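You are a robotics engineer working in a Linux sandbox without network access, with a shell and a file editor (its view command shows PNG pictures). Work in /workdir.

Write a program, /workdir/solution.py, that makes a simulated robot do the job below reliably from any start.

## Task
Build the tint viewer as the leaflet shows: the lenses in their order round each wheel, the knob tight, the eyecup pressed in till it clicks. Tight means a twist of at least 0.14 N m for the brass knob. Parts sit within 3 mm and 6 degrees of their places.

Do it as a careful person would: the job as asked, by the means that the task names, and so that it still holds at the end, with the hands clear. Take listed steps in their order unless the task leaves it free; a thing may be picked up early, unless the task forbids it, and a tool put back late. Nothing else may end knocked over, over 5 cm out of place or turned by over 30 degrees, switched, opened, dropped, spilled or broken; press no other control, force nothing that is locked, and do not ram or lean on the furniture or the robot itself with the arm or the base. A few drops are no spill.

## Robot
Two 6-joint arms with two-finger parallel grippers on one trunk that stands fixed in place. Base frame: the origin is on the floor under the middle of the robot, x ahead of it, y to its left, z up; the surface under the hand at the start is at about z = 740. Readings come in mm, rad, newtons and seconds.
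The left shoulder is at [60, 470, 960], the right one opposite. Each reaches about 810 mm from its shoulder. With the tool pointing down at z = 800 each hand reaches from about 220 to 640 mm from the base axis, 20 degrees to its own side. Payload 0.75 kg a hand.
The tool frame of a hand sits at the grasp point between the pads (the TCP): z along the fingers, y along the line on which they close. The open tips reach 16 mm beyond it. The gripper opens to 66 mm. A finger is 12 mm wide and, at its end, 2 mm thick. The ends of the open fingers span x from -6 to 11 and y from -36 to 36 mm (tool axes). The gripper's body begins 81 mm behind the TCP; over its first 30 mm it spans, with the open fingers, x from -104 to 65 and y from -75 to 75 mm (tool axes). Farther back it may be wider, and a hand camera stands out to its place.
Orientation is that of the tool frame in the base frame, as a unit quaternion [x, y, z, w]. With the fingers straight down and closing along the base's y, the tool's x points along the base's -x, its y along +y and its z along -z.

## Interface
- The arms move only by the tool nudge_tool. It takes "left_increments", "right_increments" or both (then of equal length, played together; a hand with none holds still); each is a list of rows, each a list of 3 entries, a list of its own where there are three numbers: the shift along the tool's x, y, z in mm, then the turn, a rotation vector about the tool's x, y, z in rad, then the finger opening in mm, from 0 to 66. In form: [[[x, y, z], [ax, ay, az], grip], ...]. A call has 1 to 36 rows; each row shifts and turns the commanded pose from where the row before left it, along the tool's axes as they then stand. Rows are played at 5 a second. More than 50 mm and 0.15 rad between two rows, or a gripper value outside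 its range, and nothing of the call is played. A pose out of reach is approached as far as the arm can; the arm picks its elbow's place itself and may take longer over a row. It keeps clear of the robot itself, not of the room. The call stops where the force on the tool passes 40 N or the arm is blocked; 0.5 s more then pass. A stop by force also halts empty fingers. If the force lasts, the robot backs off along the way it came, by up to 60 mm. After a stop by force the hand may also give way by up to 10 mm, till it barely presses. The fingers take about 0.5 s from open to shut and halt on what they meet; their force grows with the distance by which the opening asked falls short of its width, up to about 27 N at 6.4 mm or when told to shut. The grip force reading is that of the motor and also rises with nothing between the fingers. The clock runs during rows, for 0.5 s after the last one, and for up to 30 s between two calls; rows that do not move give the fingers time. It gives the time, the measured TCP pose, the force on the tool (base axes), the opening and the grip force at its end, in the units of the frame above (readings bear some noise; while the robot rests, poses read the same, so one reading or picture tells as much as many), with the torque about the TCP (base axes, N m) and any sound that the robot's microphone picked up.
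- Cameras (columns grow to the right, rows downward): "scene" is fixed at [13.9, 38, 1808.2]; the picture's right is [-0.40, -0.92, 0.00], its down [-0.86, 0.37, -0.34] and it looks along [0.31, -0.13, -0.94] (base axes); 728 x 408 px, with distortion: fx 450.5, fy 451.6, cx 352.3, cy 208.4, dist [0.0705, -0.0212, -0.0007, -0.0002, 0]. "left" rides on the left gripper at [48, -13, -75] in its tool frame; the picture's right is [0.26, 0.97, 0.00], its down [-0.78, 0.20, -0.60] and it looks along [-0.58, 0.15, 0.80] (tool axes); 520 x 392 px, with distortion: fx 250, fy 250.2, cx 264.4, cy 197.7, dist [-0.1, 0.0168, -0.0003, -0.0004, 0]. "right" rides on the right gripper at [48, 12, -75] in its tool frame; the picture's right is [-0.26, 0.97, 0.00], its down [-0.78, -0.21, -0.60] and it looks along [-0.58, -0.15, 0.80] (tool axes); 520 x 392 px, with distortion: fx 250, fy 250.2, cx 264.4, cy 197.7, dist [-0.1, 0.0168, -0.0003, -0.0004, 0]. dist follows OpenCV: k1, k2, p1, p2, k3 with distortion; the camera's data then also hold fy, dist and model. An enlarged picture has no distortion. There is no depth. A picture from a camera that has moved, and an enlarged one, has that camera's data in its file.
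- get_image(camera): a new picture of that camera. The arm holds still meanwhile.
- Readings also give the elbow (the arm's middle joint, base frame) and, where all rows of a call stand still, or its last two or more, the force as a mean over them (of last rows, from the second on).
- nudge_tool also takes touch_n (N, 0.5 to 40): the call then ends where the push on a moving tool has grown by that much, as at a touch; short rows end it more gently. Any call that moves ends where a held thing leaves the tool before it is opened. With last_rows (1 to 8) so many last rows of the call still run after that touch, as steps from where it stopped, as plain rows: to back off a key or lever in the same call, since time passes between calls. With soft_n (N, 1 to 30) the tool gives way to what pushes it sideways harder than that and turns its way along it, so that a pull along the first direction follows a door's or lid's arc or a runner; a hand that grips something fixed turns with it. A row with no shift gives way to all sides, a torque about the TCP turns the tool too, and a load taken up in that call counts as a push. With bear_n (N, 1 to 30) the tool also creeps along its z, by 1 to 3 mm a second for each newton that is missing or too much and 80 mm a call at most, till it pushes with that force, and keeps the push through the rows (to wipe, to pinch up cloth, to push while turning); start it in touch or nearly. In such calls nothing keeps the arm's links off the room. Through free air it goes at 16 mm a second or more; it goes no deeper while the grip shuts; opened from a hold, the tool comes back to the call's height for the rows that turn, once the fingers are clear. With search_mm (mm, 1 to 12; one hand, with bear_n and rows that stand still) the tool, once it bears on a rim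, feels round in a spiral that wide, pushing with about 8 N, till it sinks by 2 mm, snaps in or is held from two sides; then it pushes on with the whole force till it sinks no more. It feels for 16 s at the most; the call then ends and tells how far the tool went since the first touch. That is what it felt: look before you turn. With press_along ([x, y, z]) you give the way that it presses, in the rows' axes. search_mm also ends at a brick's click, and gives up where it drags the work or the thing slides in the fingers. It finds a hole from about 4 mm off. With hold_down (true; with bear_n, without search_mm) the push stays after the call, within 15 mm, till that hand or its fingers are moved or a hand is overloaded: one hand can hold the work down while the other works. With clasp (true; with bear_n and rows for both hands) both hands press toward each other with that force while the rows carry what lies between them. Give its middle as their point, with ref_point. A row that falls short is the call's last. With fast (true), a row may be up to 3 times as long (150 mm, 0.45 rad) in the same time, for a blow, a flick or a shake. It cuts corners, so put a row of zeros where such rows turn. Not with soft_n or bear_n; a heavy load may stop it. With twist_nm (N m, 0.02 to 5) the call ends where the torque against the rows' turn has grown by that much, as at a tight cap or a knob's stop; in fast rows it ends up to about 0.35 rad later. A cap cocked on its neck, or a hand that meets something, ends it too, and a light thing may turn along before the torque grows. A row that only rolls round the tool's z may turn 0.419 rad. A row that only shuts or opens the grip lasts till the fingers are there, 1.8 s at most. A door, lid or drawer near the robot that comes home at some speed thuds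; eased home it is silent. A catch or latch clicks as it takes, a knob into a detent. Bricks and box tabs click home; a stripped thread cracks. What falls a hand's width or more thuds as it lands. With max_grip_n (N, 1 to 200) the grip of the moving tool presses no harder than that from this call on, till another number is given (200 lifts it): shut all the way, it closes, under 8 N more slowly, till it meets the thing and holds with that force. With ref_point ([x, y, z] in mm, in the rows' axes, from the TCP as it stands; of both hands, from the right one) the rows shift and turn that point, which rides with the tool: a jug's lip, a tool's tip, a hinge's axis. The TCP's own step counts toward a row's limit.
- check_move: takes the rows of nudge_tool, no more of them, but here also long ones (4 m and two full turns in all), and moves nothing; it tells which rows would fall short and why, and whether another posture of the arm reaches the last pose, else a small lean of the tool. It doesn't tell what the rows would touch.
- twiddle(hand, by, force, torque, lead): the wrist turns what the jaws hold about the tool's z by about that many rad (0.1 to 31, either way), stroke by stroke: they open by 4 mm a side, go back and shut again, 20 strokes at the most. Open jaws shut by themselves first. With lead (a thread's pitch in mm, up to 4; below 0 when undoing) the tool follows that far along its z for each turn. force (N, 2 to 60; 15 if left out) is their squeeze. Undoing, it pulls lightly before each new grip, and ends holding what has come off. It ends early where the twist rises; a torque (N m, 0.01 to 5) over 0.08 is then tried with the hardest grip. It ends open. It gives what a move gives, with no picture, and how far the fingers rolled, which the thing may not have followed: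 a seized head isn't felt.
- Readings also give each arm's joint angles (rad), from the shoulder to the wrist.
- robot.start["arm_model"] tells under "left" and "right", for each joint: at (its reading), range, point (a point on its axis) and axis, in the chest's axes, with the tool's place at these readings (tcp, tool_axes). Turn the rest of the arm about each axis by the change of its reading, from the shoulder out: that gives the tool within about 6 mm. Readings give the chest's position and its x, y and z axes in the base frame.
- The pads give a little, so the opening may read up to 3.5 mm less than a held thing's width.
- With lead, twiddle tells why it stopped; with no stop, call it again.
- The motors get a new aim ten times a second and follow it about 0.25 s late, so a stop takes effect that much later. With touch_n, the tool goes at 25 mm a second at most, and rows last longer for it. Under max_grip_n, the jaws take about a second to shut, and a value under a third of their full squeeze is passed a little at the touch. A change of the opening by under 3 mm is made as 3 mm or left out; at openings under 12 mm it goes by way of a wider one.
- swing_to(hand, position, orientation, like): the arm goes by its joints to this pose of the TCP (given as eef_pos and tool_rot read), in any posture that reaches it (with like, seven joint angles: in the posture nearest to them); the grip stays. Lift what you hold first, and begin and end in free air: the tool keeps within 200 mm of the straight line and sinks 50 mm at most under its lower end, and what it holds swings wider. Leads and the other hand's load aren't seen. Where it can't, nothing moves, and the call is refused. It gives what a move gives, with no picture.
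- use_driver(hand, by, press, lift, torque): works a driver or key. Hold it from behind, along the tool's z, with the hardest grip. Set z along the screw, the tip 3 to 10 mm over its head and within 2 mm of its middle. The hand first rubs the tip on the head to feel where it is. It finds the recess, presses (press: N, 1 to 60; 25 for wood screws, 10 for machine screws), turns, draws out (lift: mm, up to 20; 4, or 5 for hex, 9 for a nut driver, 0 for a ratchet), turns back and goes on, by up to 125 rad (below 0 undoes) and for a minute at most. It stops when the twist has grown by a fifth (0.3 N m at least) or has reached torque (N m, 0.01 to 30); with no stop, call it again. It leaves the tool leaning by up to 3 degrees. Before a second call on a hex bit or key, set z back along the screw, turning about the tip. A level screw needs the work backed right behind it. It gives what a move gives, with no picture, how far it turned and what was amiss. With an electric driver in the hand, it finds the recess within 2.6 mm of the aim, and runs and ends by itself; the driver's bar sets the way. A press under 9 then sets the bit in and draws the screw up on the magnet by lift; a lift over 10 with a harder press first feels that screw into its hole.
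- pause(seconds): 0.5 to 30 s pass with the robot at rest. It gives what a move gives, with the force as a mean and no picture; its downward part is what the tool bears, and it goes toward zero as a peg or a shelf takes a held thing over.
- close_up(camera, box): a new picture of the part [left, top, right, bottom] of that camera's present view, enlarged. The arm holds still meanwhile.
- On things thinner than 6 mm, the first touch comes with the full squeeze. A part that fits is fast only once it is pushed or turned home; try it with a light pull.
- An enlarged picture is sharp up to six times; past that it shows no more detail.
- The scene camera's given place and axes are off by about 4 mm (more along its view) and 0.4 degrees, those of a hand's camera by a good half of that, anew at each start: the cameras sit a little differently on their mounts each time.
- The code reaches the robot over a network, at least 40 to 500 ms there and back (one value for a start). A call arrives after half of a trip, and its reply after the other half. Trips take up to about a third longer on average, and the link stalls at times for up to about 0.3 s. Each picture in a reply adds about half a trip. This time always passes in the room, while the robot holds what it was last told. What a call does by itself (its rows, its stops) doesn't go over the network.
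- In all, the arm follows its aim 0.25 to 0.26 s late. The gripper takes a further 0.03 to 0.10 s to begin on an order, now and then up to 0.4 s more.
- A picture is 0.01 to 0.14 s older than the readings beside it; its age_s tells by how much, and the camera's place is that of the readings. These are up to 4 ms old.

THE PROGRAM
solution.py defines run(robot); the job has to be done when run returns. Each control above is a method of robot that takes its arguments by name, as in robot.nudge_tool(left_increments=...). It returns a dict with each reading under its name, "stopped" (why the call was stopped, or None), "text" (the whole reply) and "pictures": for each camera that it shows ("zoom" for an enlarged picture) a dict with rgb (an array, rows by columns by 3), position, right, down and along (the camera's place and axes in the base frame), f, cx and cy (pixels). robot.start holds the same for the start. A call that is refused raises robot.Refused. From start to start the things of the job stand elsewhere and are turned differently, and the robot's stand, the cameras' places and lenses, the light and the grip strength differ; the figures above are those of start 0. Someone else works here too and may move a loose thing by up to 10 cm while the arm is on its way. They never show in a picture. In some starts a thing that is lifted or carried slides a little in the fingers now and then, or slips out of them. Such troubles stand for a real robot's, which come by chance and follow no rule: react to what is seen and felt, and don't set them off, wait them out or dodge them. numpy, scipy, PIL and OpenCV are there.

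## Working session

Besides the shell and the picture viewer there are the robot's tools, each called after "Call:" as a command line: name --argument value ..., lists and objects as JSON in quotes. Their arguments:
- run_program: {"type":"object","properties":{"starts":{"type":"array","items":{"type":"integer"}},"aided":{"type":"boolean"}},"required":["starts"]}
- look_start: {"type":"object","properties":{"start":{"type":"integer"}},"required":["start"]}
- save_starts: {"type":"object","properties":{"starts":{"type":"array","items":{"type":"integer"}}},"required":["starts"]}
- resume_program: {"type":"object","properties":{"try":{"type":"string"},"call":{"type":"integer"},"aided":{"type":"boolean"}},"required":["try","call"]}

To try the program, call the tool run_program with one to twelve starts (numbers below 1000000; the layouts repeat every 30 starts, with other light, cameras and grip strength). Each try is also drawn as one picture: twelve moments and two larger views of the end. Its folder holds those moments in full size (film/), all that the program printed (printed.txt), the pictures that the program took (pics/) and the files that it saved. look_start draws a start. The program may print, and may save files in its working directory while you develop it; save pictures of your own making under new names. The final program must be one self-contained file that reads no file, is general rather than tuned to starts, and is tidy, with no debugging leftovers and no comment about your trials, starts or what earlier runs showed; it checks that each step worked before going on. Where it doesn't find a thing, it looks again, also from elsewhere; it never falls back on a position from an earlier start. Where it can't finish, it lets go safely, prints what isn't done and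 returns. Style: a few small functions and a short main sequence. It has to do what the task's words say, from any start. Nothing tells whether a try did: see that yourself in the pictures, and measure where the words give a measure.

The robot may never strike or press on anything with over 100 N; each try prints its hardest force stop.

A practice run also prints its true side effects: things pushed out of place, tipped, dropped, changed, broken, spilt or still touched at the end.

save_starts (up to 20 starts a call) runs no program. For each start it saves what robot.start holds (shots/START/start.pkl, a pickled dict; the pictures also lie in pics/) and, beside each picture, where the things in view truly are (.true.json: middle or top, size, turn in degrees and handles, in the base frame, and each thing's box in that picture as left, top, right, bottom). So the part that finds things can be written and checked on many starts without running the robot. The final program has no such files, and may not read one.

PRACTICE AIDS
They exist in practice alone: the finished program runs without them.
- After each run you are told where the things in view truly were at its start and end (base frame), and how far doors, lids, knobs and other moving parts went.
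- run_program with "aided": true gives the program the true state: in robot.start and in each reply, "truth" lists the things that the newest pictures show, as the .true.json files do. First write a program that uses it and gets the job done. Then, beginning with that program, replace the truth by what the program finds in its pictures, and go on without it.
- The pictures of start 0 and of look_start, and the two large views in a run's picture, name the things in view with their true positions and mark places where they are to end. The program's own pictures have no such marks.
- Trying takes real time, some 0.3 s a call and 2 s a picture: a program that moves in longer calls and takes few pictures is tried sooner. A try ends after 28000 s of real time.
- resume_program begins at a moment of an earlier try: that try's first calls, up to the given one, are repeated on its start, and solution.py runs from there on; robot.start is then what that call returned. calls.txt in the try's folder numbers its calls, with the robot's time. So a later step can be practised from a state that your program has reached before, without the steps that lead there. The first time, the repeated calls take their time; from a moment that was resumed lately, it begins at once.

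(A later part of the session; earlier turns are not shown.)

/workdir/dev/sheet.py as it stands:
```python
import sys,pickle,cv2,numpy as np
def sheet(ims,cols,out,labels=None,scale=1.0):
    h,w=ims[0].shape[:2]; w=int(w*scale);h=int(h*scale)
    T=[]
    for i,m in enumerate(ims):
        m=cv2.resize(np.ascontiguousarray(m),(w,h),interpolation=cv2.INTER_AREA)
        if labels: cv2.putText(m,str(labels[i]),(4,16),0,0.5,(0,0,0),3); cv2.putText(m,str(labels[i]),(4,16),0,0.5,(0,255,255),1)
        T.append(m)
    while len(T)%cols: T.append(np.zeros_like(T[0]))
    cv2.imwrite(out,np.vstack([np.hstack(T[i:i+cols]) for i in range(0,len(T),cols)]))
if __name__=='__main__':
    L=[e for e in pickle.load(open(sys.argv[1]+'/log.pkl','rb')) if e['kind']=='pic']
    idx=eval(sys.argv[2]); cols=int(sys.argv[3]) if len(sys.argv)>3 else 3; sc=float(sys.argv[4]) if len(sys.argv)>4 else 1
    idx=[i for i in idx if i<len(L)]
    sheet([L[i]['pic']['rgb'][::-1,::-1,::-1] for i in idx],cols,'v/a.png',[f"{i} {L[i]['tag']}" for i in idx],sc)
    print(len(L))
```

```bash
cd /workdir && cat src/e_calib.py src/f_bench.py
```

```text
# ---------------------------------------------------------------- calibration

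TABLE, FLOOR, PLATE = 740.0, 745.0, 755.0       # heights of the table, the trays' floors and the base's top

AROUND = np.array([(0, 0), (-110, 0), (0, 110), (0, -110), (100, 0)])


class Calibration:
    """Fits both arms' errors to sightings of marks: parts that lie level at a known height."""

    def __init__(self, arms):
        self.arms, self.marks, self.sightings = arms, [], []
        self.finger_fit = dict.fromkeys(arms, 0.5)

    def add(self, arm, view, T, height, mark=None):
        """Takes in a sighting and gives its mark: a new one if there was none, or if the part must have been moved."""
        seen = (arm, arm.q, inv(view.pose) @ T)
        if mark is not None:
            self.sightings.append((*seen, mark))
            if self.adjust()[-1] < 15:
                return mark
            self.sightings.pop()
        self.marks.append(upright(*T[:2, 3], height, heading(T)))
        self.sightings.append((*seen, len(self.marks) - 1))
        self.adjust()
        return len(self.marks) - 1

    def fingers(self, arm, view):
        """Places the camera relative to the fingers, by the best sighting of them so far."""
        if self.finger_fit[arm] > 0.93:
            return
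        slack = np.array([4, 4, 4, 0.002, 0.002, 0.004])
        whole = View(view.picture, view.pose)
        T, quality = whole.locate(finger_edges(arm.gap), view.pose @ inv(arm.given_camera), 7, slack=slack)
        if quality > self.finger_fit[arm]:
            arm.camera, self.finger_fit[arm] = inv(T) @ view.pose, quality

    def adjust(self):
        """Fits errors and marks anew; gives by how many standard errors each sighting then misses."""
        n = len(ERRORS)
        arms, q, seen, mark = map(np.array, zip(*self.sightings))

        def marks(x):
            return np.array([stepped(T, np.r_[s[:2], 0, 0, 0, s[2] / 100])
                             for T, s in zip(self.marks, x[2 * n:].reshape(-1, 3))])

        def misses(x):
            cameras = np.zeros((len(q), 4, 4))
            for arm, errors in zip(self.arms, x[:2 * n].reshape(2, n) * ERRORS):
                cameras[arms == arm] = arm.pose(q[arms == arm], errors) @ arm.camera
            return difference(cameras @ seen, marks(x)[mark]) / (0.5, 0.5, 0.5, 0.002, 0.002, 0.002)

        x = np.concatenate([arm.errors / ERRORS for arm in self.arms] + [np.zeros(3 * len(self.marks))])
        trust = np.ones((len(q), 1))
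        for tolerance in (8, 4, 4):
            x = least_squares(lambda x: np.r_[(misses(x) * trust).ravel(), x[:2 * n], x[2 * n:] / 100], x, max_nfev=6).x
            miss = norm(misses(x), axis=1)
            trust = 1 / np.hypot(1, miss[:, None] / tolerance)
        for arm, errors in zip(self.arms, x[:2 * n].reshape(2, n) * ERRORS):
            arm.errors = errors
        self.marks = list(marks(x))
        return miss


def reachable(arm, make_pose, lean=0.0):
    """The pose that make_pose gives for the least lean, from this one on, at which the arm is not stretched out."""
    for lean in np.arange(lean, 0.75, 0.05):
        if arm.stretch(make_pose(lean)) < 580:
            break
    return make_pose(lean)


def find_mark(arm, calibration, shape, height, spots):
    """Looks at one spot after the other until the part shows; the arm may not be calibrated yet."""
    for spot in spots:
        point = np.array([*spot, height])
        arm.go(reachable(arm, lambda lean: arm.vantage(point, 380, arm.bearing(point), lean), -0.1))
        view = arm.look()
        calibration.fingers(arm, view)
        T, quality = view.spot(shape, frame(point), 150)
        if quality > 0.45:
            return calibration.add(arm, view, T, height)
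    raise Unfinished("a wheel or the base is nowhere to be seen")


def circle_mark(arm, calibration, shape, mark, views):
    """Sights a mark from several (distance, turn, lean), and follows it if someone moves it."""
    for distance, turn, lean in views:
        known = calibration.marks[mark]
        point = moved(known, (20 if shape is BASE else 0, 0, 0))
        T = reachable(arm, lambda lean: arm.vantage(point, distance, arm.bearing(point) + turn, lean), lean)
        if arm.joints(T) is not None:
            arm.go(T)
            view = arm.look()
            calibration.fingers(arm, view)
            T, quality = view.locate(shape, known, 30, (-0.06, 0, 0.06), FREE)
            if quality > 0.45:
                mark = calibration.add(arm, view, T, known[2, 3], mark)
            else:
                mark = find_mark(arm, calibration, shape, known[2, 3], point[:2] + AROUND)
    return mark


def calibrate(arms):
    """Calibrates both arms on the wheels and the base; gives the poses of the base and of the wheels."""
    calibration, base, wheels = Calibration(arms), None, []
    for arm in arms:
        arm.go(parking(arm))
    for arm in arms:
        y = 310 * np.sign(arm.shoulder[1])
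        wheel = find_mark(arm, calibration, WHEEL, FLOOR, (520, y) + AROUND)
        views = [(290, 1.3, 0), (230, 0.4, 0.35), (230, -0.4, -0.2), (290, -1.3, 0)]
        wheels.append(circle_mark(arm, calibration, WHEEL, wheel, views))
        if base is None:
            base = find_mark(arm, calibration, BASE, PLATE, calibration.marks[wheel][:2, 3] - (60, y) + AROUND)
        base = circle_mark(arm, calibration, BASE, base, [(300, 0.5, 0), (260, -0.5, 0.3)])
        arm.go(parking(arm))
    return calibration, calibration.marks[base], [calibration.marks[k] for k in wheels]


def parking(arm):
    return hand_pose((290, 0.85 * arm.shoulder[1], 960), 0)


# ---------------------------------------------------------------- what is where

STOCK = {WHEEL: (2, FLOOR), BRIDGE: (1, FLOOR + 10), EYECUP: (1, FLOOR),       # how many there are, and how high they lie
         LENS: (12, FLOOR), KNOB: (1, FLOOR + 6), SPACER: (3, FLOOR + 6)}
COLOURS = {"green": (97, 183, 98), "brown": (153, 105, 76), "grey": (185, 177, 165), "red": (245, 86, 81),
           "orange": (240, 159, 91), "yellow": (250, 245, 125), "pink": (253, 200, 222), "purple": (152, 99, 188),
           "black": (86, 80, 72), "blue": (82, 115, 205), "teal": (73, 200, 180), "cream": (238, 236, 220)}
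CRUISE = 878.0                         # the height at which the fingers' ends pass over everything
COMPASS = polar(1, np.arange(120) * np.pi / 60)


class Part:
    """A thing that lies loose, or rides on a parent: another part or an arm."""

    def __init__(self, shape, T, colour=None, viewer=None):
        self.shape, self.local, self.parent = shape, T, None
        self.colour, self.viewer, self.name = colour, viewer, None

    def pose(self):
        return self.local if self.parent is None else self.parent.pose() @ self.local

    def put(self, T, parent=None):
        self.parent, self.local = parent, T if parent is None else inv(parent.pose()) @ T


def extent(shape, T):
    """How far a part's footprint reaches in each direction of the compass."""
    return (moved(T, shape.skin)[:, :2] @ COMPASS).max(0)


def apart(a, b):
    """The gap between two footprints."""
    return (-a - np.roll(b, len(b) // 2)).max(-1)


def raised(T, height):
    return frame((0, 0, height)) @ T


def within_reach(arm, T):
    """T, drawn in toward the arm as far as its reach demands."""
    while arm.stretch(T) > 596:
        T = upright(*polar(-2, arm.bearing(moved(T, WRIST))), 0) @ T
    return T


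def cruising(arm, T):
    """The pose above T at which the tool may travel."""
    return within_reach(arm, raised(T, max(0, CRUISE - moved(T, TIP)[2])))


class Bench:
    """The arms and all that is known about the things before them."""

    def __init__(self, arms):
        self.arms = arms
        self.calibration, base, wheels = calibrate(arms)
        self.base = self.top = Part(BASE, base)       # `top` is the big part that was fitted last
        self.stands, self.lost = [], None
        self.parts = [self.base] + [Part(WHEEL, T) for T in wheels]
        self.trays = [self.find_tray(arm, T) for arm, T in zip(arms, wheels)]

    def things(self, *but):
        return [(p.shape, p.pose()) for p in self.parts + self.stands if p not in but]

    def loose(self, shape):
        return [p for p in self.parts if p.shape is shape and not isinstance(p.parent, Part)]

    def held(self, arm):
        return next((p for p in self.parts if p.parent is arm), None)

    def nearest(self, point):
        return min(self.arms, key=lambda arm: norm(point[:2] - arm.shoulder[:2]))

    def forget(self, part):
        self.parts.remove(part)
        self.lost = part.pose()[:2, 3]

    def obstacles(self, part, T):
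        """Points on all that stands near a pose and might be in the way of fingers that hold the part there."""
        own = part.shape.skin[part.shape.skin[:, 2] > 40]
        things = self.things(part) + [(TRAY, tray) for tray in self.trays]
        points = np.vstack([moved(T, own)] + [moved(pose, shape.skin) for shape, pose in things])
        return points[(norm(points[:, :2] - T[:2, 3], axis=1) < 220) & (points[:, 2] > T[2, 3] - 6)]

    def travel(self, arm, T):
        """Takes one hand over everything to a pose, with the other one out of its way."""
        for other in self.arms:
            if other is not arm and norm(difference(other.pose(), parking(other))[:3]) > 40:
                other.go(cruising(other, other.pose()), parking(other))
        start = arm.pose()
        way = [cruising(arm, start), cruising(arm, T)] if norm(difference(T, start)[:2]) > 20 else []
        arm.go(*[P for P, end in zip(way, (start, T)) if P[2, 3] > end[2, 3] + 8], T, learn=0.3)

    def watch(self, arm, point, distance, facing=None, lean=0.15):
        facing, arm.opening = arm.bearing(point) if facing is None else facing, 66.0
        self.travel(arm, reachable(arm, lambda lean: arm.vantage(point, distance, facing, lean), lean))

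    def find_tray(self, arm, wheel):
        guess = upright(*wheel[:2, 3] - (75, 49 * np.sign(arm.shoulder[1])), TABLE)
        for facing in (0, 0.7, -0.7):
            self.watch(arm, guess[:3, 3], 400, facing, -0.1)
            T, quality = arm.look().locate(TRAY, guess, 110, np.arange(-0.2, 0.21, 0.04), others=self.things())
            if quality > 0.45:
                return upright(*T[:2, 3], TABLE, heading(T))
        raise Unfinished("a tray is nowhere to be seen")

    def missing(self):
        return [shape for shape, (count, _) in STOCK.items() if sum(p.shape is shape for p in self.parts) < count]

    def is_new(self, T):
        return all(norm(difference(T, other)[:3]) > 14 for _, other in self.things())

    def sight(self, arm, part, radius=12):
        """The pose of a part that shows within so many mm of where it should be, else None."""
        T, shape = part.pose(), part.shape
        view = arm.look(moved(T, shape.face.mean(0)), min(shape.radius + radius, 110))
        T, quality = view.measure(shape, T, radius, others=self.things(part))
        return T if quality > 0.5 else None

    def follow(self, T):
        """Moves the whole assembly to where its top part was seen."""
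        was = self.top.pose()
        turn = wrapped(heading(T) - heading(was), 2 * np.pi / self.top.shape.repeat)
        self.base.local = frame(T[:3, 3] - was[:3, 3]) @ self.base.local
        self.top.put(upright(*T[:3, 3], heading(was) + turn), self.top.parent)

    def find_work(self, arm):
        """Finds the assembly with an empty hand, also if someone has moved it."""
        point = self.top.pose()[:3, 3]
        for shift, distance in [((0, 0), 270)] + [(shift, 400) for shift in AROUND]:
            self.watch(arm, point + (*shift, 0), distance, lean=0.0)
            if distance == 400:
                T, quality = arm.look().spot(self.top.shape, self.top.pose(), 130)
                if quality < 0.4:
                    continue
                self.follow(T)
                self.watch(arm, T[:3, 3], 270, lean=0.0)
            T = self.sight(arm, self.top)
            if T is not None:
                return self.follow(T)
        raise Unfinished("the base is nowhere to be seen")

    def inspect(self, arm, shape, guess):
        """Takes a close, slanting look at what may be a part, and notes it if it is one."""
        point = moved(guess, shape.face.mean(0))
        self.watch(arm, point, 240)
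        view = arm.look(point, shape.radius + 14)
        T, quality = view.measure(shape, guess, 12, (0, np.pi) if shape is BRIDGE else (0,), self.things())
        if quality > 0.66 and self.is_new(T):
            self.parts.append(Part(shape, T, view.colour(shape, T), arm))

    def scan(self, arm, point, facing):
        """Searches one wide picture for the parts that are missing."""
        self.watch(arm, np.r_[point, FLOOR], 370, facing, 0.0)
        view = arm.look()
        for shape in self.missing():
            view.ignore(self.things() + [(TRAY, T) for T in self.trays])
            count, height = STOCK[shape]
            guesses = view.search(shape, upright(*point, height), 240, shape.yaws, spacing=4, count=count + 2)
            for T, quality in sorted((view.fit(shape, T) for T in guesses), key=lambda fit: -fit[1]):
                if quality > 0.5 and self.is_new(T) and shape in self.missing():
                    self.inspect(arm, shape, T)

    def survey(self):
        """Looks from one place after the other until all parts are known, first where one was lost."""
        views = [] if self.lost is None else [(self.lost, turn) for turn in (0, 1, -1)]
        for x, y, turn in ((-20, 0, 0), (0, -100, 0.5), (-60, 80, -0.6), (-60, -190, 0), (60, 0, 1), (60, -190, -0.6)):
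            views += [(T[:2, 3] + (x, y * s), turn * s) for T, s in zip(self.trays, (1, -1))]
        for point, turn in views:
            if not self.missing():
                return
            arm = self.nearest(point)
            self.scan(arm, point, arm.bearing(point) + turn)
        if self.missing():
            raise Unfinished("a part is nowhere to be seen")

    def name_lenses(self):
        """Gives each lens the name of its colour, allowing for the two cameras' casts."""
        lenses, names = [p for p in self.parts if p.shape is LENS], np.array(list(COLOURS))
        miss = np.array([p.colour for p in lenses])[:, None] - np.log(np.array(list(COLOURS.values())) + 8)
        named = np.array([names == p.name for p in lenses])
        for _ in range(3):
            rows, columns = linear_sum_assignment((miss ** 2).sum(2) - 99 * named)
            for same in ([p.viewer is arm for p in lenses] for arm in self.arms):
                miss[same] -= np.median(miss[rows, columns][same], 0) if sum(same) > 2 else 0
        for lens, name in zip(lenses, names[columns]):
            lens.name = name

    def find(self, shape, name=None):
        """A loose part of this kind: the one in a hand, else the one nearest to the base."""
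        self.survey()
        self.name_lenses()
        parts = [p for p in self.loose(shape) if p.name == name]
        return min(parts, key=lambda p: (p.parent is None, norm(difference(p.pose(), self.base.pose())[:3])))
```

```bash
cd /workdir && cat src/g_plan.py src/h_handle.py src/i_main.py; cat dev/hook.py dev/load.py dev/show.py dev/embed.py dev/build.py
```

```text
# ---------------------------------------------------------------- planning

LEANS = (0, 0.07, 0.14, 0.21, 0.3, 0.4, 0.5, 0.6, 0.7, 0.8)
STOPOVER = 3.0                         # the cost of setting a part down on the way, in the units of `efforts`


class Seat(Part):
    """A place for a part, on a parent or on the bench, and how deep the part slides down to it."""

    def __init__(self, parent, local, depth=0.0):
        self.parent, self.local, self.depth = parent, local, depth


def turns(shape):
    """The turns about its own axis that a part may have in the fingers."""
    return np.array([upright(0, 0, 0, yaw) for yaw in np.arange(0, 2 * np.pi, np.pi if shape is BRIDGE else np.pi / 12)])


def grips(shape):
    """The ways to hold a part, as tool poses in its frame: a row for each place and lean, a column for each turn."""
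    places = (0, -36, 36) if shape is BRIDGE else (-TIP[0],) if shape is KNOB else (0,)
    return np.array([turns(shape) @ hand_pose((x, 0, shape.hold + 5 * np.sin(lean)), 0, lean)
                     for x in places for lean in LEANS])


def efforts(bench, part, T, holds, rise):
    """For each arm and hold, how awkward it is to hold the part at T and up to `rise` above it."""
    points, tools = bench.obstacles(part, T), T @ holds
    wrists, tips = (tools[..., :3, :3] @ v + tools[..., :3, 3] for v in (WRIST, TIP))
    lean, facing = np.arccos(-tools[..., 2, 2].clip(-1, 1)), np.arctan2(-tools[..., 0, 1], tools[..., 1, 1])
    costs = []
    for arm in bench.arms:
        out = wrists - arm.shoulder
        stretch = np.maximum(norm(out, axis=-1), norm(out + (0, 0, rise), axis=-1))
        roll = abs(wrapped(facing - np.arctan2(out[..., 1], out[..., 0])))
        cost = 3 * lean + 10 * lean ** 2 + 0.4 * roll + np.maximum(stretch - 560, 0) / 30 + norm(tips - T[:3, 3], axis=-1) / 30
        costs.append(np.where((stretch < 588) & (norm(out, axis=-1) > 220) & (roll < 2.7), cost, np.inf))
    costs = np.array(costs)
    for row, column in zip(*np.nonzero(np.isfinite(costs).any(0))):
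        room = clearance(tools[row, column], part.shape.width + 12, points)
        costs[:, row, column] += max(5 - room, 0) ** 2 / 4
    return costs


def leg(shape, taking, leaving):
    """The cheapest way from one place to another in one grip: its cost, and (arm, row, column there, column here)."""
    n = taking.shape[-1]
    alike = (np.arange(n)[:, None] - np.arange(n)) * shape.repeat % n == 0
    total = np.where(alike, taking[..., None] + leaving[..., None, :], np.inf)
    choice = np.unravel_index(total.argmin(), total.shape)
    return total[choice], choice


def free_spots(bench, part):
    """Seats on the table and in the trays where a part can be set down."""
    taken = [extent(*thing) for thing in bench.things(part)]
    trays = np.array([extent(TRAY, T) for T in bench.trays])
    front = min(T[0, 3] for T in bench.trays) - 165
    yaws = np.arange(0, 2 * np.pi, np.pi / 4) if part.shape is BRIDGE else [0.0]
    for x, y, yaw in itertools.product(front + np.arange(35, 260, 35), np.arange(-350, 351, 35), yaws):
        own = extent(part.shape, upright(x, y, 0, yaw))
        if min(apart(own, other) for other in taken) > 12:
            if (trays - own).min(1).max() > 14:
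                yield Seat(None, upright(x, y, FLOOR, yaw))
            elif (trays.max(0) - own).min() > 0 and min(apart(own, tray) for tray in trays) > 8:
                yield Seat(None, upright(x, y, TABLE, yaw))


def route(bench, part, seat):
    """How a part best gets on toward its seat: the arm, its hold, and where it goes next, turned for that hold."""
    def arriving(holds):
        costs = efforts(bench, part, seat.pose(), holds, seat.depth + 20)
        return np.where(abs(holds[..., 0, 2]) + abs(holds[..., 1, 2]) > 0.06, np.inf, costs) if part.shape is KNOB else costs

    shape = part.shape
    holds = fresh = grips(shape)
    if part.parent in bench.arms:
        holds = (turns(shape) @ inv(part.local))[None]
        taking = np.full((2, *holds.shape[:2]), np.inf)
        taking[bench.arms.index(part.parent), 0, 0] = 0
    else:
        taking = efforts(bench, part, part.pose(), holds, 55)
    best, choice, stop = *leg(shape, taking, arriving(holds)), seat
    if best > 7:
        onward = arriving(fresh)
        for spot in free_spots(bench, part):
            there = efforts(bench, part, spot.pose(), fresh, 55)
            cost, first = leg(shape, taking, there if holds is fresh else efforts(bench, part, spot.pose(), holds, 55))
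            cost += STOPOVER + leg(shape, there, onward)[0]
            if cost < best:
                best, choice, stop = cost, first, spot
    if best > 60:
        raise Mishap("neither arm can get it to its place")
    arm, row, start, end = choice
    turn = holds[row, end] @ inv(holds[row, start])
    return bench.arms[arm], holds[row, start], Seat(stop.parent, stop.local @ turn, stop.depth)


def work_place(bench):
    """The shift along the table that brings the base best within both arms' reach."""
    T = bench.base.pose()
    shifts = np.array(list(itertools.product(np.arange(-200, 41, 5.0), np.arange(-130, 131, 5.0))))
    own, along = extent(BASE, T), shifts @ COMPASS
    trays = [extent(TRAY, tray) for tray in bench.trays]
    allowed = (np.maximum(*trays) - own - along).min(1) > min(-15, (np.maximum(*trays) - own).min() - 1)
    for other in trays + [extent(*thing) for thing in bench.things(bench.base)]:
        allowed &= apart(own + np.maximum(along, 0), other) > min(10, apart(own, other) - 1)
    near, far = np.sort([norm(T[:2, 3] + shifts - arm.shoulder[:2], axis=1) for arm in bench.arms], 0)
    cost = np.maximum(far, 560) + 3 * np.maximum(near - 550, 0) + 0.2 * norm(shifts, axis=1)
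    return shifts[np.where(allowed, cost, np.inf).argmin()]


# ---------------------------------------------------------------- handling

STUD = 80.0                            # the height of the axle's end over the base


def grasp(bench, arm, part, hold):
    """Shuts the fingers on a part, after a look from above and one more from the place itself."""
    def look():
        T = bench.sight(arm, part)
        if T is None:
            if part is not bench.top:
                bench.forget(part)
            raise Mishap("it is not where it was")
        off = norm(difference(T, part.pose())[:3])
        bench.follow(T) if part is bench.top else part.put(T)
        return off

    arm.opening = min(part.shape.width + 14, 66.0)
    bench.travel(arm, raised(part.pose() @ hold, 55 if part.shape is not BASE else 80))
    look()
    T = part.pose() @ hold
    arm.glide(raised(T, 10))
    arm.glide(T, 6)
    arm.trim(T, 0.8)
    if look() > 4 or norm(difference(part.pose() @ hold, arm.pose())[:3]) > 4:
        raise Mishap("the fingers did not get round it")
    arm.grip(0)
    if abs(arm.gap + 1 - part.shape.width) > 3:
        raise Mishap("the fingers did not get hold of it")
    part.put(part.pose(), arm)


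def withdraw(bench, arm):
    """Straight up: with care as long as the fingers, or what they hold, are among other things."""
    start, base = arm.pose(), bench.base.pose()[:3, 3]
    part = bench.held(arm)
    threaded = part is not None and part.shape in (SPACER, WHEEL, BRIDGE) and norm((start[:3, 3] - base)[:2]) < 110
    rise = max(base[2] + STUD + 6 - part.pose()[2, 3], 14) if threaded else 14
    if moved(start, TIP)[2] < CRUISE - 15:
        arm.glide(within_reach(arm, raised(start, rise)))
        arm.go(within_reach(arm, raised(start, max(rise, 50))))


def check_hold(arm, part):
    """Measures how the part sits in the fingers, where it may have slid or swung."""
    view, fits = arm.look(moved(part.pose(), part.shape.face.mean(0)), part.shape.radius + 14), []
    for swing in (0, 0.2, -0.2, 0.45, -0.45):
        guess = arm.pose() @ frame(TIP, (0, swing, 0)) @ frame(-TIP) @ part.local
        fits.append(view.measure(part.shape, guess, 9))
        if fits[-1][1] > 0.65:
            break
    T, quality = max(fits, key=lambda fit: fit[1])
    if quality < 0.45:
        raise Mishap("it does not show in the fingers")
    part.put(T, arm)


def screw(arm, T):
    raise Unfinished("todo")


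def lower(arm, T, depth):
    """Brings the tool down to T from `depth` above it, and wriggles it wherever the part catches."""
    height = depth + 3
    arm.glide(raised(T, height))
    arm.trim(raised(T, height))
    while height > -1.5:
        height = max(height - (6 if height > depth - 18 else 15), -1.5)
        arm.go(raised(T, height), pace=10, learn=0.3)
        for radius in (1.5, 2.5, 3.5, None):
            if arm.pose()[2, 3] - T[2, 3] < max(height, 0) + 2.7:
                break
            if radius is None:
                raise Mishap("it does not go down")
            circle = [stepped(T, np.r_[polar(radius, a), height - radius, 0, 0, 0.006 * radius * np.sin(2 * a)])
                      for a in np.arange(0, 7, 0.9)]
            arm.go(*circle, raised(T, height), pace=10, learn=0)


def release(bench, arm, part, parent):
    arm.grip(min(part.shape.width + 9, 66))
    part.put(part.pose(), parent)
    withdraw(bench, arm)


def check_seated(bench, arm, part, seat):
    part.put(seat.pose())
    T = bench.sight(arm, part)
    if T is None:
        bench.forget(part)
        raise Mishap("it does not show in its place")
    miss = difference(T, seat.pose())
    part.put(T)
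    if seat.parent is not None:
        if norm(miss[:2]) > 4 or abs(miss[2]) > 3 or tilt(T) > 0.09:
            raise Mishap("it is not seated")
        turn = heading(T) - heading(seat.pose()) if part.shape.repeat < 24 else 0
        part.put(seat.pose() @ upright(0, 0, 0, turn), seat.parent)


def approach(bench, arm, part, seat):
    """Brings a held part over its seat and measures both; gives the tool's pose that would seat it."""
    other = bench.arms[1 - bench.arms.index(arm)]
    if seat.parent and part.shape is WHEEL:
        bench.find_work(other)
    bench.travel(arm, raised(seat.pose() @ inv(part.local), seat.depth + 16))
    check_hold(arm, part)
    if seat.parent and part.shape is not WHEEL:
        T = bench.sight(arm, bench.top)
        if T is None:
            bench.find_work(other)
            raise Mishap("the base has moved")
        bench.follow(T)
    if efforts(bench, part, seat.pose(), inv(part.local)[None, None], 0)[bench.arms.index(arm)] > 30:
        raise Mishap("it sits awry in the fingers")
    return seat.pose() @ inv(part.local)


def deliver(bench, part, seat):
    """Takes a part to its seat, by way of stopovers if no single grip does for both ends."""
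    for _ in range(4):
        arm, hold, stop = route(bench, part, seat)
        if part.parent is None:
            grasp(bench, arm, part, hold)
            if part.shape is SPACER and not any(norm(difference(part.pose(), s.pose())[:2]) < 14 for s in bench.stands):
                bench.stands.append(Part(SPACER, raised(part.pose(), -3)))
            withdraw(bench, arm)
        T = approach(bench, arm, part, stop)
        if stop.parent and part.shape is KNOB:
            screw(arm, T)
        else:
            lower(arm, T, stop.depth)
        if stop.parent and part.shape is EYECUP:
            press(arm, T)
        release(bench, arm, part, None)
        check_seated(bench, arm, part, stop)
        if stop.parent:
            return part
    raise Mishap("it does not get any nearer")


def slide(bench, goal):
    """Moves the assembly's top part to the goal without lifting it."""
    part, parent, holds = bench.top, bench.top.parent, grips(bench.top.shape)
    costs = efforts(bench, part, part.pose(), holds, 80) + efforts(bench, part, goal, holds, 80)
    index, row, column = np.unravel_index(costs.argmin(), costs.shape)
    arm, step = bench.arms[index], inv(part.pose()) @ goal
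    grasp(bench, arm, part, holds[row, column])
    bias = arm.bias.copy()
    try:
        arm.glide(part.pose() @ step @ inv(part.local))
    finally:
        arm.bias = bias
        arm.go(arm.pose(), pace=10, learn=0)
        release(bench, arm, part, parent)


def recover(bench):
    """After a mishap: notes what has left the fingers, and takes the hands up."""
    for arm in bench.arms:
        part = bench.held(arm)
        if part is not None and abs(arm.gap + 1 - part.shape.width) > 4:
            bench.forget(part)
        if bench.held(arm) is None and arm.opening == 0:
            arm.grip(min(arm.gap + 10, 66))
        arm.bias[:] = 0
        withdraw(bench, arm)


# ---------------------------------------------------------------- the job

# The leaflet's order, anticlockwise from above, beginning at the post.
LOWER = ("green", "brown", "grey", "red", "orange", "yellow")
UPPER = ("pink", "purple", "black", "blue", "teal", "cream")


def persist(bench, what, step, *arguments):
    """Does a step, and tries it again after a mishap."""
    trouble = None
    for _ in range(7):
        try:
            if trouble is not None:
                recover(bench)
            return step(bench, *arguments)
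        except Mishap as mishap:
            trouble = mishap
            print(f"{what}: {mishap}")
    raise Unfinished(f"{what}: {trouble}")


def draw_base_near(bench):
    for attempt in range(3):
        bench.find_work(bench.nearest(bench.base.pose()[:, 3]))
        shift = work_place(bench)
        if norm(shift) < 20 or attempt == 2:
            break
        slide(bench, upright(*shift, 0) @ bench.base.pose())
    mark = len(bench.calibration.marks)
    bench.calibration.marks.append(upright(*bench.base.pose()[:2, 3], PLATE, heading(bench.base.pose())))
    for arm in bench.arms:
        bench.travel(arm, cruising(arm, arm.pose()))
        mark = circle_mark(arm, bench.calibration, BASE, mark, [(250, 0.6, 0), (250, -0.6, 0.2)])
    bench.base.put(bench.calibration.marks[mark])


def fit(bench, shape, seat, name=None):
    part = deliver(bench, bench.find(shape, name), seat)
    if shape in (WHEEL, BRIDGE):
        bench.top = part
    return part


def align_wheel(bench):
    """Turns the top wheel until its first lens is in line with the post."""
    wheel = bench.top
    for _ in range(4):
        bench.find_work(bench.nearest(wheel.pose()[:, 3]))
        if abs(heading(wheel.local)) < 0.04:
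            return
        slide(bench, wheel.pose() @ upright(0, 0, 0, -heading(wheel.local)))
    raise Mishap("it does not stay in line")


def on_axle(bench, height, x=0.0):
    return Seat(bench.base, upright(x, 0, height), STUD - height)


def build_deck(bench, height, colours):
    """A spacer, a wheel, and the wheel's lenses."""
    persist(bench, "spacer", fit, SPACER, on_axle(bench, height))
    wheel = persist(bench, "wheel", fit, WHEEL, on_axle(bench, height + 8))
    for colour, place in zip(colours, SEATS):
        persist(bench, colour + " lens", fit, LENS, Seat(wheel, upright(*place, 0), 6), colour)
    persist(bench, "wheel", align_wheel)


def build(bench):
    persist(bench, "parts", Bench.survey)
    persist(bench, "base", draw_base_near)
    build_deck(bench, 1, LOWER)
    build_deck(bench, 27, UPPER)
    persist(bench, "spacer", fit, SPACER, on_axle(bench, 53))
    bridge = persist(bench, "bridge", fit, BRIDGE, on_axle(bench, 61, 54))
    persist(bench, "knob", fit, KNOB, Seat(bridge, upright(-54, 0, 6), 13))
    persist(bench, "eyecup", fit, EYECUP, Seat(bridge, upright(0, 0, 0), 7))


def run(robot):
    arms = [Arm(robot, side) for side in ("left", "right")]
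    build(Bench(arms))
# ---- development logging
import pickle, time, traceback, sys
np.set_printoptions(suppress=True, precision=2, linewidth=200)
LOG=[]
class Spy:
    def __init__(s,r): s.r=r; s.start=r.start; s.Refused=r.Refused; s.n=0; s.t=0; s.last=r.start
    def __getattr__(s,k):
        f=getattr(s.r,k)
        def g(**a):
            r=f(**a); s.n+=1; s.t=r.get('t',s.t)
            if 't' in r: s.last=r
            if r.get('truth'): s.truth=r['truth']
            if r.get('stopped'): dbg('  STOP',k,r['stopped'])
            if k!='close_up':
                for l in r.get('text','').splitlines():
                    if l.strip() and not l.startswith(('t:','left','right','chest')): dbg('  TEXT',l[:300],[x for x in r if not x.startswith(('left','right','chest')) and x not in('t','text','stopped','pictures')])
            LOG.append(dict(kind='call',n=s.n,name=k,args={x:(len(y) if 'incre' in x else y) for x,y in a.items()},r={x:y for x,y in r.items() if x!='pictures'}))
            return r
        return g
_vi=View.__init__
def _vinit(s,picture,pose,blockers=()):
    _vi(s,picture,pose,blockers); s.rec=dict(kind='view',n=SPY.n,pic=picture,pose=pose,blockers=blockers,fits=[],tag=''); LOG.append(s.rec)
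View.__init__=_vinit
_vf=View.fit
def _vfit(s,shape,guess,*a,**k):
    T,q=_vf(s,shape,guess,*a,**k); name=[n for n,v in globals().items() if v is shape]
    others=k.get('others',a[1] if len(a)>1 else ())
    P,_=s.edges(shape,T,others); P=P[s.shows(P)] if len(P) else P
    s.rec['fits'].append(dict(name=name[0] if name else '?',guess=guess,T=T,q=q,px=s.pixels(P).astype(np.float32))); return T,q
View.fit=_vfit
_print=print
DBG=open('dbg.txt','w')
def dbg(*a): _print(f'[{SPY.n} {SPY.t:.0f}s]',*a,file=DBG,flush=True)
def print(*a,**k): dbg('!!',*a);_print(f'[{SPY.n}]',*a,**k)
def nm(sh): return [n for n,v in globals().items() if v is sh][0]
def deg(a): return round(float(np.degrees(a)),1)
def wrap(name,after=None,before=None,owner=None):
    f=getattr(owner,name) if owner else globals().get(name)
    if f is None: return
    def g(*a,**k):
        c=before(*a,**k) if before else None
        r=f(*a,**k)
        if after: after(r,c,*a,**k)
        return r
    setattr(owner,name,g) if owner else globals().__setitem__(name,g)
def facing(T): return round(deg(np.arctan2(-T[0,1],T[1,1])))
def d6(A,B):
    d=difference(A,B);return f'{d[:3].round(1)} {np.degrees(d[3:]).round(1)}'
def lastq(): return round(float([e for e in LOG if e['kind']=='view'][-1]['fits'][-1]['q']),2) if [e for e in LOG if e['kind']=='view'][-1]['fits'] else None
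wrap('route',lambda r,c,b,p,s:dbg('route',r[0].side,'lean',round(float(np.arccos(-r[1][2,2].clip(-1,1))),2),'facing',facing(p.pose()@r[1]),facing(r[2].pose()@r[1]),'from',p.pose()[:3,3].round(),'to',r[2].pose()[:3,3].round(),'' if r[2].parent else 'STOPOVER'))
wrap('sight',lambda r,c,b,a,p,*k:dbg('  sight',nm(p.shape),'NONE' if r is None else d6(r,p.pose()),lastq()),owner=Bench)
wrap('check_hold',lambda r,c,a,p,*k:dbg('  hold',d6(p.pose(),c),lastq(),'gap',a.gap),lambda a,p,*k:p.pose())
wrap('trim',lambda r,c,a,T,*k,**kw:dbg('  trim',SPY.n-c,d6(a.pose(),T)),lambda *a,**k:SPY.n,owner=Arm)
wrap('grip',lambda r,c,a,o:dbg('  grip',o,'gap',a.gap,d6(a.pose(),c)),lambda a,o:a.pose(),owner=Arm)
LOW=[None]
def _lb(a,T,*k): LOW[0]=(T,[])
def _la(r,c,a,T,*k): dbg('  lower',' '.join(LOW[0][1]),'|',d6(a.pose(),T));LOW[0]=None
wrap('lower',_la,_lb)
def _ga(r,c,a,*P,**k):
    if LOW[0]: d=difference(a.pose(),LOW[0][0]);LOW[0][1].append(('W' if len(P)>3 else '')+f'{P[-1][2,3]-LOW[0][0][2,3]:.0f}>{d[2]:.1f}({norm(d[:2]):.1f})')
wrap('go',_ga,owner=Arm)
def _rb(b):
    if LOW[0]: dbg('  lower failed',' '.join(LOW[0][1]));LOW[0]=None
wrap('recover',None,_rb)
wrap('inspect',lambda r,c,b,a,sh,g:dbg('inspect',nm(sh),g[:3,3].round(),lastq(),'+' if len(b.parts)>c else ''),lambda b,*a:len(b.parts),owner=Bench)
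wrap('work_place',lambda r,c,b:dbg('work_place',r,b.base.pose()[:3,3],deg(heading(b.base.pose()))))
wrap('adjust',lambda r,c,cal:dbg('adjust',r[-1].round(1),'max',r.max().round(1)),owner=Calibration)
STEP=[0];SKIP=[0];RESULTS=[]
_persist=globals().get('persist')
def persist(bench,what,*a):
    STEP[0]+=1
    if STEP[0]<=SKIP[0]: return RESULTS[STEP[0]-1]
    checkpoint(f'step {STEP[0]} {what}',(bench,RESULTS));RESULTS.append(_persist(bench,what,*a));return RESULTS[-1]
def resume(robot):
    bench,res=STATE();RESULTS[:]=res;SKIP[0]=len(res);build(bench)
_run=globals().get('run')
def run(robot):
    global SPY
    SPY=Spy(robot); SPY.truth=robot.start.get('truth'); LOG.append(dict(kind='start',start=dict(robot.start))); t0=time.time()
    try: (globals().get('test') or (resume if 'STATE' in globals() else _run))(SPY)
    except Exception: print(traceback.format_exc()[-900:])
    finally:
        pickle.dump(LOG,open('log.pkl','wb')); print('real %.0f s, cpu %.0f s'%(time.time()-t0,time.process_time()))
def checkpoint(tag,state):
    import copy
    class P(pickle.Pickler):
        def persistent_id(s,o):
            if o is SPY: return 'SPY'
            if isinstance(o,Shape):
                for n,v in globals().items():
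                    if v is o: return 'G'+n
            if isinstance(o,type) and globals().get(o.__name__) is o and o.__module__==Arm.__module__: return 'G'+o.__name__
    with open(f'ck_{SPY.n}.pkl','wb') as f: P(f).dump(state)
    dbg('== checkpoint',tag)
def restore(b64,n):
    import base64,io,zlib
    class U(pickle.Unpickler):
        def persistent_load(s,i): return SPY if i=='SPY' else globals()[i[1:]]
    SPY.n=n
    return U(io.BytesIO(zlib.decompress(base64.b64decode(b64)))).load()
import pickle,numpy as np,sys,cv2,glob
sys.path.insert(0,'/workdir/dev')
exec(''.join(open(f).read() for f in sorted(glob.glob('/workdir/src/*.py'))))
np.set_printoptions(suppress=True,precision=2,linewidth=200)
def rundir(run): return sorted(glob.glob(f'/workdir/runs/*{run}') or glob.glob(f'/workdir/runs/*{run}*'))[-1]
def log(run): return pickle.load(open(rundir(run)+'/log.pkl','rb'))
def views(run): return [e for e in log(run) if e['kind']=='view']
def view(e): return View(e['pic'],e['pose'],e['blockers'])
class Fake:
    def __init__(s,start): s.start=start
def state(run,n=None):
    d=rundir(run);f=sorted(glob.glob(d+'/ck_*.pkl'),key=lambda f:int(f.split('ck_')[1][:-4]))[0] if n is None else f'{d}/ck_{n}.pkl'
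    class U(pickle.Unpickler):
        def persistent_load(s,i): return None if i=='SPY' else globals()[i[1:]]
    return U(open(f,'rb')).load()
# python3 dev/show.py run "[view idx]" cols scale : views with their best fits drawn
import sys,pickle,cv2,numpy as np,glob
sys.path.insert(0,'/workdir/dev')
from sheet import sheet
run=sys.argv[1] if '/' in sys.argv[1] else sorted(glob.glob(f'runs/*{sys.argv[1]}') or glob.glob(f'runs/*{sys.argv[1]}*'))[-1]
L=[e for e in pickle.load(open(run+'/log.pkl','rb')) if e['kind']=='view']
if len(sys.argv)<3:
    for i,e in enumerate(L):
        b={}
        for f in e['fits']: b[f['name']]=max(b.get(f['name'],0),round(float(f['q']),2))
        print(i,'call',e['n'],b)
    sys.exit()
a=sys.argv[2]
idx=[i for i,e in enumerate(L) if e['n'] in eval(a[1:])] if a[0]=='c' else [i for i in eval(a) if i<len(L)]
cols=int(sys.argv[3]) if len(sys.argv)>3 else 3;sc=float(sys.argv[4]) if len(sys.argv)>4 else 1;ims=[];lab=[]
for i in idx:
    e=L[i];P=e['pic'];im=np.ascontiguousarray(P['rgb'][:,:,::-1]);T=e['pose'];b={}
    if len(sys.argv)<6:
        for B in e['blockers']:
            v=(B-T[:3,3])@T[:3,:3];u=v[:,:2]/np.maximum(v[:,2:],1)*P['f']+[P['cx'],P['cy']];cv2.polylines(im,[cv2.convexHull(u.clip(-9999,9999).astype(np.int32))],True,(255,200,0))
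        for f in e['fits']:
            k=(f['name'],tuple((f['T'][:2,3]/25).round()) if f['q']>.5 else 0)
            if k not in b or f['q']>=b[k]['q']:b[k]=f
        for k,f in b.items():
            if f['q']<=.5 and any(g['name']==f['name'] and g['q']>.5 for g in b.values()):continue
            for u in f['px']:cv2.circle(im,(int(u[0]*16),int(u[1]*16)),14,(0,0,255) if f['q']>.5 else (255,0,255),-1,16,4)
    q={}
    for f in e['fits']:q[f['name'][:3]]=max(q.get(f['name'][:3],0),f['q'])
    ims.append(im[::-1,::-1]);lab.append(f"{i} c{e['n']} "+' '.join(f'{k}{v:.2f}' for k,v in q.items()))
sheet(ims,cols,'v/a.png',lab,sc);print(len(L))
# python3 dev/embed.py runs/X n  -> /tmp/ck.py defines STATE()
import sys,base64,zlib
b=base64.b64encode(zlib.compress(open(f'{sys.argv[1]}/ck_{sys.argv[2]}.pkl','rb').read())).decode()
open('/tmp/ck.py','w').write(f'def STATE(): return restore("{b}",{sys.argv[2]})\n')
import sys,glob
src=''.join(open(f).read() for f in sorted(glob.glob('/workdir/src/*.py')))
extra=''.join('\n\n'+open(f).read() for f in sys.argv[1:])
compile(src+extra,'solution.py','exec')
open('/workdir/solution.py','w').write(src+extra)
print(len(src.splitlines()),'lines')
```

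```bash
cd /workdir && tail -60 runs/019_start3/dbg.txt | cut -c1-220; python3 dev/show.py 019_start3 | tail -16; cat dev/rings.py
```

```text
[657 958s]   trim 1 [ 0.1 -0.1 -1.1] [ 0.2 -0.  -0.1]
[658 958s]   sight WHEEL [-0.1  0.2  0.2] [ 0.  0. -0.] 0.67
[659 960s]   grip 0 gap 29.2 [-0.4  0.3  0. ] [0.2 0.3 0. ]
[667 974s]   grip 39 gap 39.2 [ 0.3  0.5 -0. ] [ 0.1 -0.1  0.3]
[671 978s]   sight WHEEL [ 0.4  0.1 -1.4] [-0.  -0.   0.4] 0.58
[671 978s] == checkpoint step 21 spacer
[671 978s] route right lean 0.0 facing 45 48 from [ 340. -243.  752.] to [357. -54. 808.] 
[673 981s]   sight SPACER [-0.4 -0.5  0.1] [ 0. -0. -0.] 0.84
[678 987s]   trim 0 [-0.1 -0.6 -0.5] [-0.1 -0.  -0. ]
[679 987s]   sight SPACER [ 0.2  0.1 -0.6] [ 0. -0. -0.] 0.78
[680 989s]   grip 0 gap 24.6 [-0.2  0.6 -0.4] [0.  0.2 0.1]
[684 994s]   hold [ 0.4 -0.4  0.1] [-0.  -0.  -0.8] 0.93 gap 24.6
[685 994s]   sight WHEEL [-0.4 -0.9  1.3] [-0. -0. -0.] 0.81
[687 997s]   trim 1 [-0.2 -0.3 -0.9] [-0.3  0.2  0.3]
[692 1003s]   lower 30>29.0(0.6) 24>24.0(0.6) 18>19.5(0.5) 12>12.9(0.2) 6>5.9(0.2) -2>0.0(0.7) | [0.5 0.5 0. ] [ 0.1 -0.1 -0. ]
[693 1004s]   grip 35 gap 34.8 [-0.3 -0.8 -1.1] [0.  0.3 0.1]
[696 1007s]   sight SPACER [-0.1  0.1  1.5] [ 0. -0. -0.] 0.89
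[696 1007s] == checkpoint step 22 bridge
[696 1007s] route left lean 0.4 facing 0 3 from [550.  84. 756.] to [411. -52. 817.] 
[699 1017s]   sight BRIDGE [-2.2  0.3  0. ] [0.  0.  0.2] 0.68
[705 1024s]   trim 1 [ 0.5 -0.3  3.8] [0.3 0.1 0.1]
[706 1024s]   sight BRIDGE [ 0.5  0.2 -0.8] [ 0.3 -0.8 -0.1] 0.39
[706 1024s] !! bridge: the fingers did not get round it
[708 1027s] route left lean 0.4 facing 0 3 from [548.  85. 755.] to [411. -52. 817.] 
[710 1030s]   sight BRIDGE [-0.1  0.1  0.3] [0. 0. 0.] 0.7
[715 1037s]   trim 0 [-0.2 -0.6  1. ] [-0.3 -0.1  0. ]
[716 1037s]   sight BRIDGE [ 0.1 -0.2 -0.5] [-0. -0. -0.] 0.79
[717 1038s]   grip 0 gap 45.4 [0.2 0.4 0.2] [-0.1 -0.   0.2]
[721 1044s]   hold [-0.1 -0.2  0.8] [0.  0.  0.5] 0.72 gap 45.4
[722 1044s]   sight WHEEL [2.8 1.1 0.3] [-0.9  3.6 -0. ] 0.87
[725 1048s]   trim 2 [-0.2  0.3 -3.1] [ 0.3  0.4 -0.2]
[731 1075s] !! bridge: it does not go down
[731 1075s]   lower failed 22>22.9(2.2) 16>18.9(0.1) W16>18.2(1.4) 10>16.8(2.3) W10>17.4(0.4) W10>16.7(2.7) W10>16.5(3.5)
[733 1078s] route left lean 0.4 facing 3 3 from [417. -51. 880.] to [414. -51. 818.] 
[735 1079s] !! bridge: it does not show in the fingers
[737 1082s] route left lean 0.4 facing 3 3 from [414. -49. 901.] to [414. -51. 818.] 
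[739 1084s] !! bridge: it does not show in the fingers
[741 1087s] route left lean 0.4 facing 2 3 from [413. -50. 900.] to [414. -51. 818.] 
[743 1088s] !! bridge: it does not show in the fingers
[745 1092s] route left lean 0.4 facing 3 3 from [413. -50. 899.] to [414. -51. 818.] 
[747 1093s] !! bridge: it does not show in the fingers
[749 1096s] route left lean 0.4 facing 3 3 from [414. -51. 900.] to [414. -51. 818.] 
[751 1097s] !! bridge: it does not show in the fingers
[751 1097s] !! Traceback (most recent call last):
  File "solution.py", line 1289, in run
    try: (globals().get('test') or (resume if 'STATE' in globals() else _run))(SPY)
         ~~~~~~~~~~~~~~~~~~~~~~~~~~~~~~~~~~~~~~~~~~~~~~~~~~~~~~~~~~~~~~~~~~~~~^^^^^
  File "solution.py", line 1207, in run
    build(Bench(arms))
    ~~~~~^^^^^^^^^^^^^
  File "solution.py", line 1200, in build
    bridge = persist(bench, "bridge", fit, BRIDGE, on_axle(bench, 61, 54))
  File "solution.py", line 1282, in persist
    checkpoint(f'step {STEP[0]} {what}',(bench,RESULTS));RESULTS.append(_persist(bench,what,*a));return RESULTS[-1]
                                                                        ~~~~~~~~^^^^^^^^^^^^^^^
  File "solution.py", line 1145, in persist
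    raise Unfinished(f"{what}: {trouble}")
<run_path>.Unfinished: bridge: it does not show in the fingers

[751 1097s] !! real 1425 s, cpu 70 s
151 call 673 {'SPACER': 0.96}
152 call 679 {'SPACER': 0.91}
153 call 684 {'SPACER': 0.98}
154 call 685 {'WHEEL': 0.84}
155 call 696 {'SPACER': 0.89}
156 call 699 {'BRIDGE': 0.68}
157 call 706 {'BRIDGE': 0.8}
158 call 710 {'BRIDGE': 0.7}
159 call 716 {'BRIDGE': 0.79}
160 call 721 {'BRIDGE': 0.82}
161 call 722 {'WHEEL': 0.87}
162 call 735 {'BRIDGE': 0.37}
163 call 739 {'BRIDGE': 0.36}
164 call 743 {'BRIDGE': 0.39}
165 call 747 {'BRIDGE': 0.42}
166 call 751 {'BRIDGE': 0.39}
exec(open('/workdir/dev/load.py').read())
def rings(V,R,drums,T0,iters=4,rad=8):
    R=[list(r) for r in R]
    for it in range(iters):
        sh=Shape([arc(0,0,z,r) for z,r in R],drums(R))
        F=[v.locate(sh,T0,rad,slack=np.array([9,9,.05 if it<9 else 2,.003,.003,.1])) for v in V]
        for k,(z,r) in enumerate(R):
            A=[];b=[];tot=0
            for v,(T,q) in zip(V,F):
                e=arc(0,0,z,r);eye=moved(inv(T),v.eye);e=e[~sh.hides(e[:,:3],eye)];P=moved(T,e[:,:3]);s=v.shows(P) if len(P) else []
                e=e[s];P=P[s]
                if not len(P):continue
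                px,n=v.normals(P,e[:,3:]@T[:3,:3].T);o,f=v.offsets(px,n,5 if it<2 else 3);tot+=len(P)
                rad_=np.c_[e[:,:2]/r,0*e[:,0]]@T[:3,:3].T
                J=np.c_[((v.pixels(P+[0,0,.01])-px)*n).sum(1),((v.pixels(P+.01*rad_)-px)*n).sum(1)]/.01
                A.append(J[f]);b.append(o[f])
            if not A: print("none",k);continue
            A=np.vstack(A);b=np.concatenate(b);x=np.zeros(2)
            for j in range(10):
                w=1/(1+((b-A@x)/.7)**2);x=np.linalg.solve(A.T@(A*w[:,None])+np.eye(2)*20,A.T@(w*b))
            R[k]=[z+x[0],r+x[1]]
            if it==iters-1:print('  z %.2f r %.2f  n %d agree %.2f'%(*R[k],tot,(abs(b-A@x)<1).sum()/tot))
    print(' q',[round(float(q),2) for T,q in F]);print(np.array([T[:3,3] for T,q in F]).T)
    return sh,F
```

```bash
cd /workdir && python3 dev/show.py 019_start3 "[159,160,161,162,163,166]" 3 1
```

```text
167
```

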